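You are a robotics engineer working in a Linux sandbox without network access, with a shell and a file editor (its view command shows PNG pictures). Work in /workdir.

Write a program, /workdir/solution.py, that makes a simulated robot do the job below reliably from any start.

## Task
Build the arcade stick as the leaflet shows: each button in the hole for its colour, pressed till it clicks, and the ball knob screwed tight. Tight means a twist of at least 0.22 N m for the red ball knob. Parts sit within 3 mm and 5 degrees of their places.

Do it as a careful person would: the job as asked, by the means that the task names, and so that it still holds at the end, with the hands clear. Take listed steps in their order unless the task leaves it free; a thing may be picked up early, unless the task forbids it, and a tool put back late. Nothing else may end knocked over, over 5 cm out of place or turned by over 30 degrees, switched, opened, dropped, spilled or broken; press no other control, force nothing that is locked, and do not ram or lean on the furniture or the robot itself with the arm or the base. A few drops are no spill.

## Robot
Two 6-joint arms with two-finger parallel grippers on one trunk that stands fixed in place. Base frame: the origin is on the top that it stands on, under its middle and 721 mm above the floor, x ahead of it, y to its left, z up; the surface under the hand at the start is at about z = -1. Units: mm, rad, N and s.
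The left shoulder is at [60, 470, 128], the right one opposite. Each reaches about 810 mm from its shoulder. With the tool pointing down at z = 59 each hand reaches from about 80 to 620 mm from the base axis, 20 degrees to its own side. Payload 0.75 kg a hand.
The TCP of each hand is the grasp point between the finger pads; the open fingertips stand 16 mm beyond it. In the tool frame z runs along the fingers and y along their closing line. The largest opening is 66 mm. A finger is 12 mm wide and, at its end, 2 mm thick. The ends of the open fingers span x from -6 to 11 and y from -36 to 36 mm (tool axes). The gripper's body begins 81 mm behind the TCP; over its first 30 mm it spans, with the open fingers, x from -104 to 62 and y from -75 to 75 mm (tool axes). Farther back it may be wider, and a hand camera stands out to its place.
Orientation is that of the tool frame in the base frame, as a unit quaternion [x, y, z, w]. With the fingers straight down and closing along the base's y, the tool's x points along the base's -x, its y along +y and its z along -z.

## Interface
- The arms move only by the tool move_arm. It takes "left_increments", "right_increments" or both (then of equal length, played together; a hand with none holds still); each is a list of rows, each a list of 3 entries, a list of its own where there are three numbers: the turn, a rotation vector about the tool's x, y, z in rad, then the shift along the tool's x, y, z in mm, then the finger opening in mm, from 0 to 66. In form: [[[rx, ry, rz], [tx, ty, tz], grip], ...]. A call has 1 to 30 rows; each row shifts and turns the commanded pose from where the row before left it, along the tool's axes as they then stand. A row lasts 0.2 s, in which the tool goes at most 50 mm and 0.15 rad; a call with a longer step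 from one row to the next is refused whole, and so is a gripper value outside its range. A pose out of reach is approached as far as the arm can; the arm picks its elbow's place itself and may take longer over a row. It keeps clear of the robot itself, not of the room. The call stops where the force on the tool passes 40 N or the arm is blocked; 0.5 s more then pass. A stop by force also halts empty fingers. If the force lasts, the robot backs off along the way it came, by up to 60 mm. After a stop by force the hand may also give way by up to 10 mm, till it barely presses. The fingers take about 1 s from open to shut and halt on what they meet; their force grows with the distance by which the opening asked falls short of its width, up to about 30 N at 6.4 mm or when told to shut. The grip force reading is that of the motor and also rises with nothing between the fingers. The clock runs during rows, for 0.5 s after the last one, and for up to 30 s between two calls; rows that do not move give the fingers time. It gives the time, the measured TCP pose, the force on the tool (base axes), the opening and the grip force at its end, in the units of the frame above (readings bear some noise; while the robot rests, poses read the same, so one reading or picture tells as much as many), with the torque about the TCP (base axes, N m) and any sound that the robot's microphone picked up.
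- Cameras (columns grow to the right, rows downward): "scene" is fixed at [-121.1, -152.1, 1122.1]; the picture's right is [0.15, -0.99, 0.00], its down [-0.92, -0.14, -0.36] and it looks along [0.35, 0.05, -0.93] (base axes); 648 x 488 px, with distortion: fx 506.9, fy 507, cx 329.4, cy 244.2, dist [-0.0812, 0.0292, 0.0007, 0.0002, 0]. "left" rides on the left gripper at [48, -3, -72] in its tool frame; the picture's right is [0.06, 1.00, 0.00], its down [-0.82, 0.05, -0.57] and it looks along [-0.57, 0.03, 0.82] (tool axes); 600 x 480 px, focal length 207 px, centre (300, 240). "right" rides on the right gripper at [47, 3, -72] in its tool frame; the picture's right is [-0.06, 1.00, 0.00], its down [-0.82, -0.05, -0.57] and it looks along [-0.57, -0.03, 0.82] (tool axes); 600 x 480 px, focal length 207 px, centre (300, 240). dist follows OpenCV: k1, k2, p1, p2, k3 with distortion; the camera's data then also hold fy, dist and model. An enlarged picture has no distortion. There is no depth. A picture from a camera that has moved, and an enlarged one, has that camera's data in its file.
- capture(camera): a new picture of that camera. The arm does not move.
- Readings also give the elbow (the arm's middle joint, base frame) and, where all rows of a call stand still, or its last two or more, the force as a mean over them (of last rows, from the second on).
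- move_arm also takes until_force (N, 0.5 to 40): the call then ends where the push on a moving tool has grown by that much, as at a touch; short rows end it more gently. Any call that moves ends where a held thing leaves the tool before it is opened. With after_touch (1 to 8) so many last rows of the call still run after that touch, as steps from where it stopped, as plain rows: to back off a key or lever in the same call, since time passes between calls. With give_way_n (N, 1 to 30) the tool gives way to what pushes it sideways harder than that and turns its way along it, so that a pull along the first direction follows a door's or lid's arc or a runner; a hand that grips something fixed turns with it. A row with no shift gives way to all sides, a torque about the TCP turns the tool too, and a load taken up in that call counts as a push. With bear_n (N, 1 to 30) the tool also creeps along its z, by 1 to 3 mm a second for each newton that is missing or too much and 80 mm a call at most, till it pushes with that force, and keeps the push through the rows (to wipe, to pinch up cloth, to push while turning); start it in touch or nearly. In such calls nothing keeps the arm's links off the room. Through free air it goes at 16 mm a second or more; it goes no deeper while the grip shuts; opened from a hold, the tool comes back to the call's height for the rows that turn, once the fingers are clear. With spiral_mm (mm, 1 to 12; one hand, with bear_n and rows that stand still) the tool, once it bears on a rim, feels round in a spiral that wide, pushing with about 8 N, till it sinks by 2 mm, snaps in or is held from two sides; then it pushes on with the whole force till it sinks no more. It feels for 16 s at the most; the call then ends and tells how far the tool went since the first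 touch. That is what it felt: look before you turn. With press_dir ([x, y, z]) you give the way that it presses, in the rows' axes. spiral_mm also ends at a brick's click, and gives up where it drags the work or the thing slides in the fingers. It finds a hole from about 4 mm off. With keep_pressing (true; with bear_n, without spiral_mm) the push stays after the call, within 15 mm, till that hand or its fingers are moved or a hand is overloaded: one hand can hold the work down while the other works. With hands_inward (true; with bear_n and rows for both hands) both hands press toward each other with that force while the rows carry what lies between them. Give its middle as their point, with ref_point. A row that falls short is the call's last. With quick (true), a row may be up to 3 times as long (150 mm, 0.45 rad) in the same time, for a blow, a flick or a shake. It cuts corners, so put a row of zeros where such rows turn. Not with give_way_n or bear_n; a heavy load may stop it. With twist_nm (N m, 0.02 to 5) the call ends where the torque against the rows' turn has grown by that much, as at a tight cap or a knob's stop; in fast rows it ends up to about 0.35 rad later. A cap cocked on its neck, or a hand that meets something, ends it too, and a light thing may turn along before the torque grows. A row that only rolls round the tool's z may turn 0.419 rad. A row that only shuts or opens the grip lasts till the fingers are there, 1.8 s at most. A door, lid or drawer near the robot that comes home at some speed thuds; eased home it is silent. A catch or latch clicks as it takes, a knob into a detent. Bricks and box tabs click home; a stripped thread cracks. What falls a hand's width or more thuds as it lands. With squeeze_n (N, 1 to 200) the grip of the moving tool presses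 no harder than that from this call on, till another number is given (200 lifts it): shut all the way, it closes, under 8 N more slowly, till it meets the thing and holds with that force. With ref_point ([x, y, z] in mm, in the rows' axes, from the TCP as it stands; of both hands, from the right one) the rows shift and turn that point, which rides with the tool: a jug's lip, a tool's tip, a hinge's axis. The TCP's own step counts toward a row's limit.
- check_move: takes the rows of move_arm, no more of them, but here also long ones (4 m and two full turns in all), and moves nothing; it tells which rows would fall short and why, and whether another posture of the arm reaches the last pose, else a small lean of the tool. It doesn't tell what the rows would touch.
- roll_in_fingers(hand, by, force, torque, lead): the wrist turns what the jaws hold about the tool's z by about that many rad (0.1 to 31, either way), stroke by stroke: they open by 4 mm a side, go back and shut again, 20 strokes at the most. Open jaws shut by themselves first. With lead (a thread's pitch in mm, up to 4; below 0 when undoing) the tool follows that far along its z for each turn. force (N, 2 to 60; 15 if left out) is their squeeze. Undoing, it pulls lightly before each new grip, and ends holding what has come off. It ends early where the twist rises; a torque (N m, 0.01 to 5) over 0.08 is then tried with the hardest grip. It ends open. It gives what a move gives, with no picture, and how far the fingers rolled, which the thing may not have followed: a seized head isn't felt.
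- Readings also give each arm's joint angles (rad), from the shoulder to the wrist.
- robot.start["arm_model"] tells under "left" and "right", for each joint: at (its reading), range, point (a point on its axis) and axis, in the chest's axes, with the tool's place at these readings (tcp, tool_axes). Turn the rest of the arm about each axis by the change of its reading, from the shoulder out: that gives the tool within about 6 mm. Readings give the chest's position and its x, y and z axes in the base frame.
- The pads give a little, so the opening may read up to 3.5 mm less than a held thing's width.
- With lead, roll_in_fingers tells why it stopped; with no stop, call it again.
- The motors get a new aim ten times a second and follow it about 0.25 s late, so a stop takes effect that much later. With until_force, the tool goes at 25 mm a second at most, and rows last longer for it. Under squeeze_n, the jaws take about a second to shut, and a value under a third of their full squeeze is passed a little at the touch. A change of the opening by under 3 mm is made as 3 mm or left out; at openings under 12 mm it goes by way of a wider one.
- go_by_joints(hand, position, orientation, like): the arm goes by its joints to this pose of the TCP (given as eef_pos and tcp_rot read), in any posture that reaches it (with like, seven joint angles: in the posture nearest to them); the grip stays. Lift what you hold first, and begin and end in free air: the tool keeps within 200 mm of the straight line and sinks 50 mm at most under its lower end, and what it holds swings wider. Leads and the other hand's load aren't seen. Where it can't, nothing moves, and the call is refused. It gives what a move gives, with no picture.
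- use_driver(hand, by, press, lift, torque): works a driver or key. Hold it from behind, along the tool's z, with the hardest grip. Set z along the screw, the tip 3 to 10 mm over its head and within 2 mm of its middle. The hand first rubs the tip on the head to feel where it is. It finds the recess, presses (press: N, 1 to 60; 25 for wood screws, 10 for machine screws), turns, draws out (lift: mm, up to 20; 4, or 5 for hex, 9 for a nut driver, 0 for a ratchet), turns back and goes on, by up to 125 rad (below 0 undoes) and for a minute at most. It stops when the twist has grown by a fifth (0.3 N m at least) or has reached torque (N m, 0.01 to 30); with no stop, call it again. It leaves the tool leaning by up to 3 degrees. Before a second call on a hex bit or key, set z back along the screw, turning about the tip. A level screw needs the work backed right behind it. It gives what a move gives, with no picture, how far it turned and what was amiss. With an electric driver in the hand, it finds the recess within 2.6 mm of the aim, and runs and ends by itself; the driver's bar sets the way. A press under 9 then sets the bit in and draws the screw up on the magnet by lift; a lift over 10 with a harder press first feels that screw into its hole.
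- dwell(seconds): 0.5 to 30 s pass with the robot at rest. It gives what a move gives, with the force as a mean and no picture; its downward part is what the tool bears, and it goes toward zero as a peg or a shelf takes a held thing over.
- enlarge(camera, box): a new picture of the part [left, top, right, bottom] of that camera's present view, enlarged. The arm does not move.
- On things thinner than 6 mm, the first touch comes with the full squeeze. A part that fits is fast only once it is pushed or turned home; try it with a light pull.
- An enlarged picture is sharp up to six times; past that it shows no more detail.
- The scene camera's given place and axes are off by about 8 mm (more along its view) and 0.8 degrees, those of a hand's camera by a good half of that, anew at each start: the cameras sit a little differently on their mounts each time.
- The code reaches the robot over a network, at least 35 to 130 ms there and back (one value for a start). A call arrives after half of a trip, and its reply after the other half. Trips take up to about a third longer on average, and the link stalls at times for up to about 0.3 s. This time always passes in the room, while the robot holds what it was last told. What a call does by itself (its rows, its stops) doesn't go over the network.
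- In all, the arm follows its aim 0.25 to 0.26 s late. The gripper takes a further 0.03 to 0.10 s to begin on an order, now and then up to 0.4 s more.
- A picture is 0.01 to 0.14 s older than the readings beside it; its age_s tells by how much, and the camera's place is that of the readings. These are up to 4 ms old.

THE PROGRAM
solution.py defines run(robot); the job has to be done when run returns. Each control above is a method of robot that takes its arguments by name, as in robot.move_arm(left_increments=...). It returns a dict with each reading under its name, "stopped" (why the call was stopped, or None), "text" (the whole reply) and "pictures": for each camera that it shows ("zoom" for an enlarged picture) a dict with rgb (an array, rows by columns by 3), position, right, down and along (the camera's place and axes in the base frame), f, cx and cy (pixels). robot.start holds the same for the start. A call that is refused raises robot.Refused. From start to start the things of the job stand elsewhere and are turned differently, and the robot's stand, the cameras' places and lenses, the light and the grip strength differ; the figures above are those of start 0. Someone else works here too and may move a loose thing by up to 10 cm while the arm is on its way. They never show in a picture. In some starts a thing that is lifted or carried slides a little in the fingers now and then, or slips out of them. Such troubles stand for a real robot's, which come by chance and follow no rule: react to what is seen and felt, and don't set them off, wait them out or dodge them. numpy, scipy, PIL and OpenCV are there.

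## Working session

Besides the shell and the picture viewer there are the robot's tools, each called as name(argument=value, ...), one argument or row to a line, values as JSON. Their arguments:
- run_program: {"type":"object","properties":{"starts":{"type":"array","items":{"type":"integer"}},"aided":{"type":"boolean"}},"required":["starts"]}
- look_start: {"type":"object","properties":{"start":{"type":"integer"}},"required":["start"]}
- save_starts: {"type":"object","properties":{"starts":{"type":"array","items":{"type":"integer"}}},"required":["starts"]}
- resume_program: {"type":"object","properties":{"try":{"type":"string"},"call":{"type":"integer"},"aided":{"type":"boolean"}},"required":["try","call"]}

Start 0 reads:
time_s: 0.0
left_eef_pos: [340.6, 98.9, 221.5]
left_tcp_rot: [0.0, 1.0, 0.005, -0.003]
left_force: [-0.6, 0.5, -0.4]
left_torque: [0.04, -0.04, -0.03]
left_opening: 66.0
left_grasp_force: 0.1
left_joint angles: [0.923, 0.394, 0.0, 1.045, 0.0, 1.716, 0.922]
left_elbow: [163.1, 333.9, 381.9]
right_eef_pos: [304.7, -180.7, 254.7]
right_tcp_rot: [0.0, 1.0, -0.004, -0.003]
right_force: [0.1, -1.0, 0.1]
right_torque: [0.0, -0.01, 0.0]
right_opening: 66.0
right_grasp_force: 0.2
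right_joint angles: [0.869, 0.079, 0.0, 1.386, -0.002, 1.688, 0.867]
right_elbow: [113.0, -406.9, 422.0]
chest position: [0.0, -0.1, 128.1]
chest axes: [[1.0, 0.0, 0.0], [0.0, 1.0, 0.0], [0.0, 0.0, 1.0]]
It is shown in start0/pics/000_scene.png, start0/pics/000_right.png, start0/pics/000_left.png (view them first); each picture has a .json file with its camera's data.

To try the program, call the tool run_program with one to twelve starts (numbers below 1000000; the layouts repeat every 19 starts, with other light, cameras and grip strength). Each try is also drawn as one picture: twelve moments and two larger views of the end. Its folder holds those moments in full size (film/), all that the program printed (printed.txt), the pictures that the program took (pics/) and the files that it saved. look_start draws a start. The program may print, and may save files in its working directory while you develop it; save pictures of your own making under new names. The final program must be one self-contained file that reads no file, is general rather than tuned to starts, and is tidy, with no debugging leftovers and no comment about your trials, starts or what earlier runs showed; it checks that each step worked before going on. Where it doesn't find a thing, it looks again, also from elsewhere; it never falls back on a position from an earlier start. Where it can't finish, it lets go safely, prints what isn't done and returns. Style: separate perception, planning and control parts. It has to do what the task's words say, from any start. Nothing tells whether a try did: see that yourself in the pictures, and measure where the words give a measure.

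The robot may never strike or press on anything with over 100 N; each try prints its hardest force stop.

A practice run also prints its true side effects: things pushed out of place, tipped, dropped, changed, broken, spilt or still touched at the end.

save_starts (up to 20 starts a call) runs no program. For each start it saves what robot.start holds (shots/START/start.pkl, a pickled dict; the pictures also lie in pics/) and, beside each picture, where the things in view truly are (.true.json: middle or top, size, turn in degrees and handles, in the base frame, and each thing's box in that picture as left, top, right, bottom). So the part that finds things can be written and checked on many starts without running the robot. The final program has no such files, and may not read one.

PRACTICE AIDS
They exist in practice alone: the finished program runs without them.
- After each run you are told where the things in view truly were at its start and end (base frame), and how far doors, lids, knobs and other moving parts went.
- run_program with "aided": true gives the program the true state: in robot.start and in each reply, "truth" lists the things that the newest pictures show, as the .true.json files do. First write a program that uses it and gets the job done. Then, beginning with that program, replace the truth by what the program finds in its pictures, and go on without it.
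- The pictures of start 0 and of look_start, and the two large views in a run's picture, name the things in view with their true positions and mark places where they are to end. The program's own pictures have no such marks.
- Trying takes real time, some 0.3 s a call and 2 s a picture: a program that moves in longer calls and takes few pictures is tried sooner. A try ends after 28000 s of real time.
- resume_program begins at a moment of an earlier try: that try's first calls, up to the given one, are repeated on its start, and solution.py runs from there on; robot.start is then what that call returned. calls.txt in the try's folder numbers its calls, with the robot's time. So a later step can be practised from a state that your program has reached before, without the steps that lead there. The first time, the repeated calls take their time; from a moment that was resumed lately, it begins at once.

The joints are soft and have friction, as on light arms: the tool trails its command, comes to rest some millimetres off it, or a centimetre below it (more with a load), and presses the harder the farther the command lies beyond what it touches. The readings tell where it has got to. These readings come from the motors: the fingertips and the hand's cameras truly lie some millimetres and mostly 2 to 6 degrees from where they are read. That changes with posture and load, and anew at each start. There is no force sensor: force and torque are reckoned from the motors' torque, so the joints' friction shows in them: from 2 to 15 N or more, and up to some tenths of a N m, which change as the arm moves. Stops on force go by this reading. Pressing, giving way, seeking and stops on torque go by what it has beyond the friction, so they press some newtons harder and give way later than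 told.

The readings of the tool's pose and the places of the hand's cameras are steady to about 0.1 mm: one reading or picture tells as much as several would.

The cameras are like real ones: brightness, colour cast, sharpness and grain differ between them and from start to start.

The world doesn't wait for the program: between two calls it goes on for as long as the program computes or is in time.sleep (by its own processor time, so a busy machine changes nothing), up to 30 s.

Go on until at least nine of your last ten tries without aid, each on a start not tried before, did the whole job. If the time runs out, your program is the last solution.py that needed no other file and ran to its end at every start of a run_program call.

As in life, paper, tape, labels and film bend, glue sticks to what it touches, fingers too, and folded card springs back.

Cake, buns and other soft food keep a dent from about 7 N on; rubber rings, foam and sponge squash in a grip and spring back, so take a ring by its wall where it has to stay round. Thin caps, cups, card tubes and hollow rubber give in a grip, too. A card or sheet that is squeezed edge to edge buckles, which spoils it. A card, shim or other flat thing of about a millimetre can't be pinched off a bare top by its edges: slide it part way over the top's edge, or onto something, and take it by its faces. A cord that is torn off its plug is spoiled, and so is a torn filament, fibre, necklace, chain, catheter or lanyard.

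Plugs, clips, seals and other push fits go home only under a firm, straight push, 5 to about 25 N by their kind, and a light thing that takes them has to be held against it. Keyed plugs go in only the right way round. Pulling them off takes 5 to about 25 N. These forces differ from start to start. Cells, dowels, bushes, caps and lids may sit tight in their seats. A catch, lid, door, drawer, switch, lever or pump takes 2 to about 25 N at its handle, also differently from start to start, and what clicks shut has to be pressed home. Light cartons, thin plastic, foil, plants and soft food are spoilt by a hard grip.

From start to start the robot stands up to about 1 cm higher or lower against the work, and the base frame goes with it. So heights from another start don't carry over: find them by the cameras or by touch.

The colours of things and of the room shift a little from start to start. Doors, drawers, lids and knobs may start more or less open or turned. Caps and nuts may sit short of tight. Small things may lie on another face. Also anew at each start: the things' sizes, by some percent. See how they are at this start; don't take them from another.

```bash
cd /workdir; ls -laR . | head -50; for f in start0/pics/*.json; do echo $f; cat $f; echo; done; nproc; free -g; python3 -V
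```

```text
.:
total 16
drwxr-xr-x  4 agent agent 4096 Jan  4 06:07 .
drwxr-xr-x 22 root  root  4096 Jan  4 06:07 ..
drwxr-xr-x  2 agent agent 4096 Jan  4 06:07 pics
drwxr-xr-x  3 agent agent 4096 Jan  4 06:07 start0

./pics:
total 8
drwxr-xr-x 2 agent agent 4096 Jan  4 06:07 .
drwxr-xr-x 4 agent agent 4096 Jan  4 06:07 ..

./start0:
total 12
drwxr-xr-x 3 agent agent 4096 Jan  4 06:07 .
drwxr-xr-x 4 agent agent 4096 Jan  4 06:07 ..
drwxr-xr-x 2 agent agent 4096 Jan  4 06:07 pics

./start0/pics:
total 1392
drwxr-xr-x 2 agent agent   4096 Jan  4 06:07 .
drwxr-xr-x 3 agent agent   4096 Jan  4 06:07 ..
-rw-r--r-- 1 agent agent    192 Jan  1  1970 000_left.json
-rw-r--r-- 1 agent agent 450368 Jan  1  1970 000_left.png
-rw-r--r-- 1 agent agent    198 Jan  1  1970 000_right.json
-rw-r--r-- 1 agent agent 442780 Jan  1  1970 000_right.png
-rw-r--r-- 1 agent agent    275 Jan  1  1970 000_scene.json
-rw-r--r-- 1 agent agent 505859 Jan  1  1970 000_scene.png
start0/pics/000_left.json
{"position": [293.5, 95.1, 292.1], "right": [-0.059, 0.9982, 0.0116], "down": [0.8214, 0.042, 0.5688], "along": [0.5673, 0.0431, -0.8224], "f": 206.6, "cx": 300.0, "cy": 240.0, "age_s": 0.028}
start0/pics/000_right.json
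{"position": [256.9, -176.3, 327.0], "right": [0.0599, 0.9982, -0.0086], "down": [0.8207, -0.0444, 0.5697], "along": [0.5684, -0.0412, -0.8217], "f": 206.6, "cx": 300.0, "cy": 240.0, "age_s": 0.037}
start0/pics/000_scene.json
{"position": [-121.1, -152.1, 1122.1], "right": [0.1502, -0.9886, 0.0], "down": [-0.923, -0.1403, -0.3584], "along": [0.3543, 0.0538, -0.9336], "f": 506.9, "cx": 329.4, "cy": 244.2, "fy": 507.0, "dist": [-0.0812, 0.0292, 0.0007, 0.0002, 0], "model": "radial", "age_s": 0.069}
2
               total        used        free      shared  buff/cache   available
Mem:               3           0           3           0           0           3
Swap:              0           0           0
Python 3.13.15
```

View /workdir/start0/pics/000_scene.png

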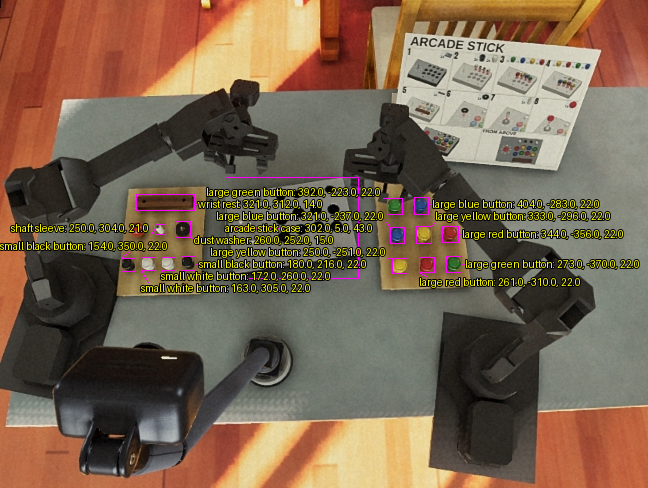

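View /workdir/start0/pics/000_right.png

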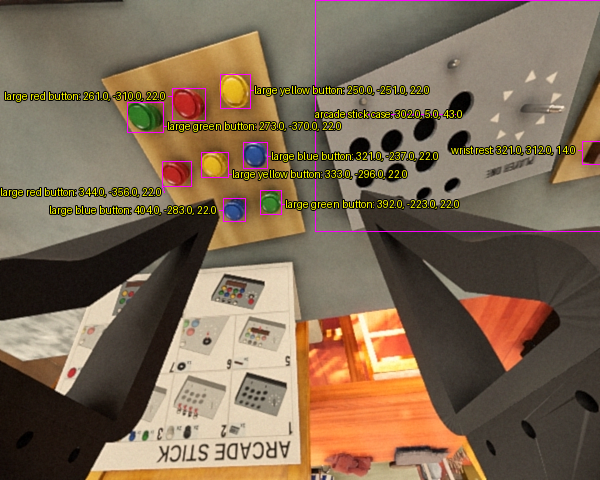

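View /workdir/start0/pics/000_left.png

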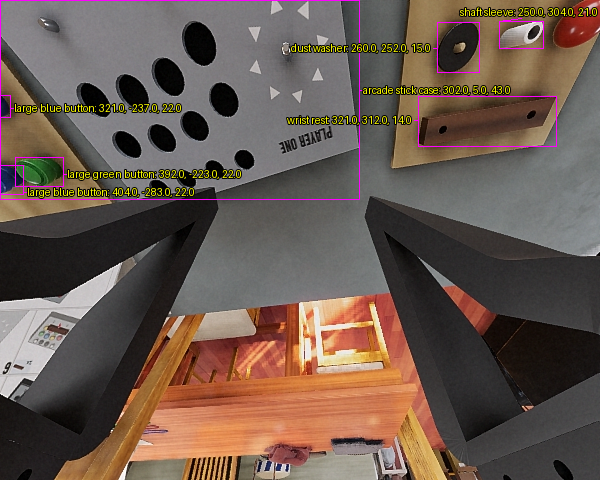

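save_starts(
  starts=[0,1,2,3,4,5,6,7,8,9,10,11,12,13,14,15,16,17,18],
)

```text
shots/0: start.pkl, pics/000_scene.true.json, pics/000_right.true.json, pics/000_left.true.json
shots/1: start.pkl, pics/000_scene.true.json, pics/000_right.true.json, pics/000_left.true.json
shots/2: start.pkl, pics/000_scene.true.json, pics/000_right.true.json, pics/000_left.true.json
shots/3: start.pkl, pics/000_scene.true.json, pics/000_right.true.json, pics/000_left.true.json
shots/4: start.pkl, pics/000_scene.true.json, pics/000_right.true.json, pics/000_left.true.json
shots/5: start.pkl, pics/000_scene.true.json, pics/000_right.true.json, pics/000_left.true.json
shots/6: start.pkl, pics/000_scene.true.json, pics/000_right.true.json, pics/000_left.true.json
shots/7: start.pkl, pics/000_scene.true.json, pics/000_right.true.json, pics/000_left.true.json
shots/8: start.pkl, pics/000_scene.true.json, pics/000_right.true.json, pics/000_left.true.json
shots/9: start.pkl, pics/000_scene.true.json, pics/000_right.true.json, pics/000_left.true.json
shots/10: start.pkl, pics/000_scene.true.json, pics/000_right.true.json, pics/000_left.true.json
shots/11: start.pkl, pics/000_scene.true.json, pics/000_right.true.json, pics/000_left.true.json
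shots/12: start.pkl, pics/000_scene.true.json, pics/000_right.true.json, pics/000_left.true.json
shots/13: start.pkl, pics/000_scene.true.json, pics/000_right.true.json, pics/000_left.true.json
shots/14: start.pkl, pics/000_scene.true.json, pics/000_right.true.json, pics/000_left.true.json
shots/15: start.pkl, pics/000_scene.true.json, pics/000_right.true.json, pics/000_left.true.json
shots/16: start.pkl, pics/000_scene.true.json, pics/000_right.true.json, pics/000_left.true.json
shots/17: start.pkl, pics/000_scene.true.json, pics/000_right.true.json, pics/000_left.true.json
shots/18: start.pkl, pics/000_scene.true.json, pics/000_right.true.json, pics/000_left.true.json
```

```bash
cd /workdir; cat > solution.py <<'EOF'
import numpy as np
def run(robot):
    s = robot.start
    print({k:v for k,v in s.items() if k not in ('pictures',)})
    r = robot.enlarge(camera='scene', box=[390,20,610,185])
    print(r['text'])
    r = robot.enlarge(camera='scene', box=[400,30,505,110])
    r = robot.enlarge(camera='scene', box=[495,35,605,117])
    r = robot.enlarge(camera='scene', box=[395,90,505,172])
    r = robot.enlarge(camera='scene', box=[480,95,590,177])
    r = robot.enlarge(camera='scene', box=[110,180,230,300])
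    r = robot.enlarge(camera='scene', box=[215,165,375,290])
    r = robot.enlarge(camera='scene', box=[370,180,490,300])
    print({k:v for k,v in r.items() if k not in ('pictures',)})
    print({k:v for k,v in r['pictures']['zoom'].items() if k!='rgb'}, r['pictures']['zoom']['rgb'].shape)
EOF
```

```text
(no output)
```

run_program(
  starts=[0],
  aided=true,
)

```text
start 0: the program ran to its end; ended at 0 s after 8 calls; force stops 0; side effects: none; picture: runs/002_start0/film.png
truly, at the start (base frame, mm): arcade stick case middle [302.0, 5.0, 43.0], turned -71.0 degrees; wrist rest middle [321.0, 312.0, 14.0], turned -79.0 degrees; dust washer middle [260.0, 252.0, 15.0], turned -79.0 degrees; shaft sleeve middle [250.0, 304.0, 21.0], turned -79.0 degrees; small white button middle [172.0, 260.0, 22.0], turned -79.0 degrees; small black button middle [154.0, 350.0, 22.0], turned -79.0 degrees; small black button middle [180.0, 216.0, 22.0], turned -79.0 degrees; small white button middle [163.0, 305.0, 22.0], turned -79.0 degrees; large red button middle [344.0, -356.0, 22.0], turned -79.0 degrees; large yellow button middle [250.0, -251.0, 22.0], turned -79.0 degrees; large blue button middle [404.0, -283.0, 22.0], turned -79.0 degrees; large green button middle [273.0, -370.0, 22.0], turned -79.0 degrees; large blue button middle [321.0, -237.0, 22.0], turned -79.0 degrees; large green button middle [392.0, -223.0, 22.0], turned -79.0 degrees; large red button middle [261.0, -310.0, 22.0], turned -79.0 degrees; large yellow button middle [333.0, -296.0, 22.0], turned -79.0 degrees
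truly, at the end (base frame, mm): arcade stick case middle [302.0, 5.0, 43.0], turned -71.0 degrees; wrist rest middle [321.0, 312.0, 14.0], turned -79.0 degrees; dust washer middle [260.0, 252.0, 15.0], turned -79.0 degrees; shaft sleeve middle [250.0, 304.0, 21.0], turned -79.0 degrees; small white button middle [172.0, 260.0, 22.0], turned -79.0 degrees; small black button middle [154.0, 350.0, 22.0], turned -79.0 degrees; small black button middle [180.0, 216.0, 22.0], turned -79.0 degrees; small white button middle [163.0, 305.0, 22.0], turned -79.0 degrees; large red button middle [344.0, -356.0, 22.0], turned -79.0 degrees; large yellow button middle [250.0, -251.0, 22.0], turned -79.0 degrees; large blue button middle [404.0, -283.0, 22.0], turned -79.0 degrees; large green button middle [273.0, -370.0, 22.0], turned -79.0 degrees; large blue button middle [321.0, -237.0, 22.0], turned -79.0 degrees; large green button middle [392.0, -223.0, 22.0], turned -79.0 degrees; large red button middle [261.0, -310.0, 22.0], turned -79.0 degrees; large yellow button middle [333.0, -296.0, 22.0], turned -79.0 degrees
: [302.0, 5.0, 43.0], 'size': [275.0, 190.0, 88.0], 'yaw': -71.0, 'tilt': 0, 'foot_top_z': [-1.0, 87.0]}, {'name': 'wrist rest', 'centre': [321.0, 312.0, 14.0], 'size': [133.0, 28.0, 15.0], 'yaw': -79.0, 'tilt': 0, 'foot_top_z': [7.0, 22.0]}, {'name': 'dust washer', 'centre': [260.0, 252.0, 15.0], 'size': [36.0, 36.0, 4.0], 'yaw': -79.0, 'tilt': 0, 'foot_top_z': [13.0, 17.0]}, {'name': 'shaft sleeve', 'centre': [250.0, 304.0, 21.0], 'size': [14.0, 14.0, 29.0], 'yaw': -79.0, 'tilt': 0, 'foot_top_z': [7.0, 35.0]}, {'name': 'small white button', 'centre': [172.0, 260.0, 22.0], 'size': [26.0, 26.0, 31.0], 'yaw': -79.0, 'tilt': 0, 'foot_top_z': [7.0, 38.0]}, {'name':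 'small black button', 'centre': [154.0, 350.0, 22.0], 'size': [26.0, 26.0, 31.0], 'yaw': -79.0, 'tilt': 0, 'foot_top_z': [7.0, 38.0]}, {'name': 'small black button', 'centre': [180.0, 216.0, 22.0], 'size': [26.0, 26.0, 31.0], 'yaw': -79.0, 'tilt': 0, 'foot_top_z': [7.0, 38.0]}, {'name': 'small white button', 'centre': [163.0, 305.0, 22.0], 'size': [26.0, 26.0, 31.0], 'yaw': -79.0, 'tilt': 0, 'foot_top_z': [7.0, 38.0]}, {'name': 'large red button', 'centre': [344.0, -356.0, 22.0], 'size': [32.0, 32.0, 31.0], 'yaw': -79.0, 'tilt': 0, 'foot_top_z': [7.0, 38.0]}, {'name': 'large yellow button', 'centre': [250.0, -251.0, 22.0], 'size': [32.0, 32.0, 31.0], 'yaw': -79.0, 'tilt': 0, 'foot_top_z': [7.0, 38.0]}, {'name': 'large blue button', 'centre': [404.0, -283.0, 22.0], 'size': [32.0, 32.0, 31.0], 'yaw': -79.0, 'tilt': 0, 'foot_top_z': [7.0, 38.0]}, {'name': 'large green button', 'centre': [273.0, -370.0, 22.0], 'size': [32.0, 32.0, 31.0], 'yaw': -79.0, 'tilt': 0, 'foot_top_z': [7.0, 38.0]}, {'name': 'large blue button', 'centre': [321.0, -237.0, 22.0], 'size': [32.0, 32.0, 31.0], 'yaw': -79.0, 'tilt': 0, 'foot_top_z': [7.0, 38.0]}, {'name': 'large green button', 'centre': [392.0, -223.0, 22.0], 'size': [32.0, 32.0, 31.0], 'yaw': -79.0, 'tilt': 0, 'foot_top_z': [7.0, 38.0]}, {'name': 'large red button', 'centre': [261.0, -310.0, 22.0], 'size': [32.0, 32.0, 31.0], 'yaw': -79.0, 'tilt': 0, 'foot_top_z': [7.0, 38.0]}, {'name': 'large yellow button', 'centre': [333.0, -296.0, 22.0], 'size': [32.0, 32.0, 31.0], 'yaw': -79.0, 'tilt': 0, 'foot_top_z': [7.0, 38.0]}]}
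{'position': array([-121.1, -152.1, 1122.1]), 'right': array([ 0.1502, -0.9886,  0.    ]), 'down': array([-0.923 , -0.1403, -0.3584]), 'along': array([ 0.3543,  0.0538, -0.9336]), 'f': 2041.4, 'cx': -84.2, 'cy': 260.9, 'age_s': 0.071} (488, 648, 3)
```

```bash
cd /workdir; ls -R runs/002_start0; head -c 5000 runs/002_start0/printed.txt; echo; cat runs/002_start0/calls.txt; cat shots/0/pics/000_scene.true.json | head -c 1500
```

```text
runs/002_start0:
calls.txt
film
film.png
pics
printed.txt
solution.py

runs/002_start0/film:
00_0s.png
01_0s.png
02_0s.png
03_0s.png
04_0s.png
05_0s.png
06_0s.png
07_0s.png
08_0s.png
09_0s.png
10_0s.png
11_0s.png

runs/002_start0/pics:
000_left.json
000_left.png
000_right.json
000_right.png
000_scene.json
000_scene.png
001_zoom.json
001_zoom.png
002_zoom.json
002_zoom.png
003_zoom.json
003_zoom.png
004_zoom.json
004_zoom.png
005_zoom.json
005_zoom.png
006_zoom.json
006_zoom.png
007_zoom.json
007_zoom.png
008_zoom.json
008_zoom.png
{'stopped': None, 'text': 'time_s: 0.0\nleft_eef_pos: [340.6, 98.9, 221.5]\nleft_tcp_rot: [0.0, 1.0, 0.005, -0.003]\nleft_force: [-0.6, 0.5, -0.4]\nleft_torque: [0.04, -0.04, -0.03]\nleft_opening: 66.0\nleft_grasp_force: 0.1\nleft_joint angles: [0.923, 0.394, 0.0, 1.045, 0.0, 1.716, 0.922]\nleft_elbow: [163.1, 333.9, 381.9]\nright_eef_pos: [304.7, -180.7, 254.7]\nright_tcp_rot: [0.0, 1.0, -0.004, -0.003]\nright_force: [0.1, -1.0, 0.1]\nright_torque: [0.0, -0.01, 0.0]\nright_opening: 66.0\nright_grasp_force: 0.2\nright_joint angles: [0.869, 0.079, 0.0, 1.386, -0.002, 1.688, 0.867]\nright_elbow: [113.0, -406.9, 422.0]\nchest position: [0.0, -0.1, 128.1]\nchest axes: [[1.0, 0.0, 0.0], [0.0, 1.0, 0.0], [0.0, 0.0, 1.0]]', 'time_s': 0.0, 'left_eef_pos': [340.6, 98.9, 221.5], 'left_tcp_rot': [0.0, 1.0, 0.005, -0.003],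 'left_force': [-0.6, 0.5, -0.4], 'left_torque': [0.04, -0.04, -0.03], 'left_opening': 66.0, 'left_grasp_force': 0.1, 'left_joint angles': [0.923, 0.394, 0.0, 1.045, 0.0, 1.716, 0.922], 'left_elbow': [163.1, 333.9, 381.9], 'right_eef_pos': [304.7, -180.7, 254.7], 'right_tcp_rot': [0.0, 1.0, -0.004, -0.003], 'right_force': [0.1, -1.0, 0.1], 'right_torque': [0.0, -0.01, 0.0], 'right_opening': 66.0, 'right_grasp_force': 0.2, 'right_joint angles': [0.869, 0.079, 0.0, 1.386, -0.002, 1.688, 0.867], 'right_elbow': [113.0, -406.9, 422.0], 'chest position': [0.0, -0.1, 128.1], 'chest axes': [[1.0, 0.0, 0.0], [0.0, 1.0, 0.0], [0.0, 0.0, 1.0]], 'truth': [{'name': 'arcade stick case', 'centre': [302.0, 5.0, 43.0], 'size': [275.0, 190.0, 88.0], 'yaw': -71.0, 'tilt': 0, 'foot_top_z': [-1.0, 87.0]}, {'name': 'wrist rest', 'centre': [321.0, 312.0, 14.0], 'size': [133.0, 28.0, 15.0], 'yaw': -79.0, 'tilt': 0, 'foot_top_z': [7.0, 22.0]}, {'name': 'dust washer', 'centre': [260.0, 252.0, 15.0], 'size': [36.0, 36.0, 4.0], 'yaw': -79.0, 'tilt': 0, 'foot_top_z': [13.0, 17.0]}, {'name': 'shaft sleeve', 'centre': [250.0, 304.0, 21.0], 'size': [14.0, 14.0, 29.0], 'yaw': -79.0, 'tilt': 0, 'foot_top_z': [7.0, 35.0]}, {'name': 'small white button', 'centre': [172.0, 260.0, 22.0], 'size': [26.0, 26.0, 31.0], 'yaw': -79.0, 'tilt': 0, 'foot_top_z': [7.0, 38.0]}, {'name': 'small black button', 'centre': [154.0, 350.0, 22.0], 'size': [26.0, 26.0, 31.0], 'yaw': -79.0, 'tilt': 0, 'foot_top_z': [7.0, 38.0]}, {'name': 'small black button', 'centre': [180.0, 216.0, 22.0], 'size': [26.0, 26.0, 31.0], 'yaw': -79.0, 'tilt': 0, 'foot_top_z': [7.0, 38.0]}, {'name': 'small white button', 'centre': [163.0, 305.0, 22.0], 'size': [26.0, 26.0, 31.0], 'yaw': -79.0, 'tilt': 0, 'foot_top_z': [7.0, 38.0]}, {'name': 'large red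 button', 'centre': [344.0, -356.0, 22.0], 'size': [32.0, 32.0, 31.0], 'yaw': -79.0, 'tilt': 0, 'foot_top_z': [7.0, 38.0]}, {'name': 'large yellow button', 'centre': [250.0, -251.0, 22.0], 'size': [32.0, 32.0, 31.0], 'yaw': -79.0, 'tilt': 0, 'foot_top_z': [7.0, 38.0]}, {'name': 'large blue button', 'centre': [404.0, -283.0, 22.0], 'size': [32.0, 32.0, 31.0], 'yaw': -79.0, 'tilt': 0, 'foot_top_z': [7.0, 38.0]}, {'name': 'large green button', 'centre': [273.0, -370.0, 22.0], 'size': [32.0, 32.0, 31.0], 'yaw': -79.0, 'tilt': 0, 'foot_top_z': [7.0, 38.0]}, {'name': 'large blue button', 'centre': [321.0, -237.0, 22.0], 'size': [32.0, 32.0, 31.0], 'yaw': -79.0, 'tilt': 0, 'foot_top_z': [7.0, 38.0]}, {'name': 'large green button', 'centre': [392.0, -223.0, 22.0], 'size': [32.0, 32.0, 31.0], 'yaw': -79.0, 'tilt': 0, 'foot_top_z': [7.0, 38.0]}, {'name': 'large red button', 'centre': [261.0, -310.0, 22.0], 'size': [32.0, 32.0, 31.0], 'yaw': -79.0, 'tilt': 0, 'foot_top_z': [7.0, 38.0]}, {'name': 'large yellow button', 'centre': [333.0, -296.0, 22.0], 'size': [32.0, 32.0, 31.0], 'yaw': -79.0, 'tilt': 0, 'foot_top_z': [7.0, 38.0]}], 'arm_model': {'left': {'at': [0.9231, 0.39497, 0.0, 1.04475, 0.00035, 1.71496, 0.92223], 'range': [[-3.05433, 3.05433], [-1.81514, 1.22173], [0.0, 0.0], [0.03491, 3.10669], [-3.05433, 3.05433], [-1.8326, 2.19911], [-3.05433, 3.05433]], 'point': [[60.0, 470.0, -48.0], [60.0, 470.0, 0.0], [60.0, 470.0, 0.0], [162.8, 334.1, 254.0], [282.4, 176.0, 280.2], [342.2, 96.9, 293.2], [341.4, 98.0, 188.5]], 'axis': [[0.0, 0.0, -1.0], [0.7975, 0.6033, 0.0], [0.0, 0.0, 0.0], [0.7975, 0.6033, 0.0], [-0.5981, 0.7907, -0.1307], [0.7975, 0.6033, -0.0004], [0.0082, -0.0101, 0.9999]], 'slides': [False, False, False, False, False, False, False], 'tcp': [340.7, 98.9, 93.5], 'tool_axes':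 [[-1.0, 0.0001, 0.0074], [0.0001, 0.9999, 0.0101], [-0.0074, 0.0101, -0.9999]]}, 'right': {'at': [0.86935, 0.07837, 0.0, 1.38614, -0.00087, 1.68861, 0.86778], 'range': [[-3.05433, 3.05433], [-1.81514, 1.22173], [0.0, 0.0], [0.03491, 3.10669], [-3.05433, 3.05433], [-1.8326, 2.19911], [-3.05433, 3.05433]], 'point': [[60.0, -470.0, -48.0], [60.0, -470.0, 0.0], [60.0, -470.0, 0.0], [113.5, -406.7, 294.5], [241.8, -254.8, 315.7], [306.0, -178.8, 326.3], [305.3, -179.8, 221.5]], 'axis': [[0.0, 0.0, 1.0], [-0.7639, 0.6454, 0.0], [0.0, 0.0, 0.0], [-0.7639, 0.6454, 
1 0.1 s enlarge
2 0.1 s enlarge
3 0.2 s enlarge
4 0.2 s enlarge
5 0.3 s enlarge
6 0.3 s enlarge
7 0.4 s enlarge
8 0.5 s enlarge
{"time_s": 0.0, "things": [{"name": "arcade stick case", "centre": [302.0, 5.0, 43.0], "size": [275.0, 190.0, 88.0], "yaw": -71.0, "tilt": 0, "foot_top_z": [-1.0, 87.0], "box": [225, 177, 358, 278]}, {"name": "wrist rest", "centre": [321.0, 312.0, 14.0], "size": [133.0, 28.0, 15.0], "yaw": -79.0, "tilt": 0, "foot_top_z": [7.0, 22.0], "box": [136, 194, 194, 210]}, {"name": "dust washer", "centre": [260.0, 252.0, 15.0], "size": [36.0, 36.0, 4.0], "yaw": -79.0, "tilt": 0, "foot_top_z": [13.0, 17.0], "box": [175, 221, 190, 237]}, {"name": "shaft sleeve", "centre": [250.0, 304.0, 21.0], "size": [14.0, 14.0, 29.0], "yaw": -79.0, "tilt": 0, "foot_top_z": [7.0, 35.0], "box": [155, 224, 165, 234]}, {"name": "small white button", "centre": [172.0, 260.0, 22.0], "size": [26.0, 26.0, 31.0], "yaw": -79.0, "tilt": 0, "foot_top_z": [7.0, 38.0], "box": [161, 257, 175, 270]}, {"name": "small black button", "centre": [154.0, 350.0, 22.0], "size": [26.0, 26.0, 31.0], "yaw": -79.0, "tilt": 0, "foot_top_z": [7.0, 38.0], "box": [121, 258, 135, 271]}, {"name": "small black button", "centre": [180.0, 216.0, 22.0],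 "size": [26.0, 26.0, 31.0], "yaw": -79.0, "tilt": 0, "foot_top_z": [7.0, 38.0], "box": [181, 256, 195, 270]}, {"name": "small white button", "centre": [163.0, 305.0, 22.0], "size": [26.0, 26.0, 31.0], "yaw": -79.0, "tilt": 0, "foot_top_z": [7.0, 38.0], "box": [141, 257, 155, 270]}, {"name": "large red button", "centre": [344.0, -356.0, 22.0], "size": [32.0, 32.0, 31.0], "yaw": -79.0, "tilt
```

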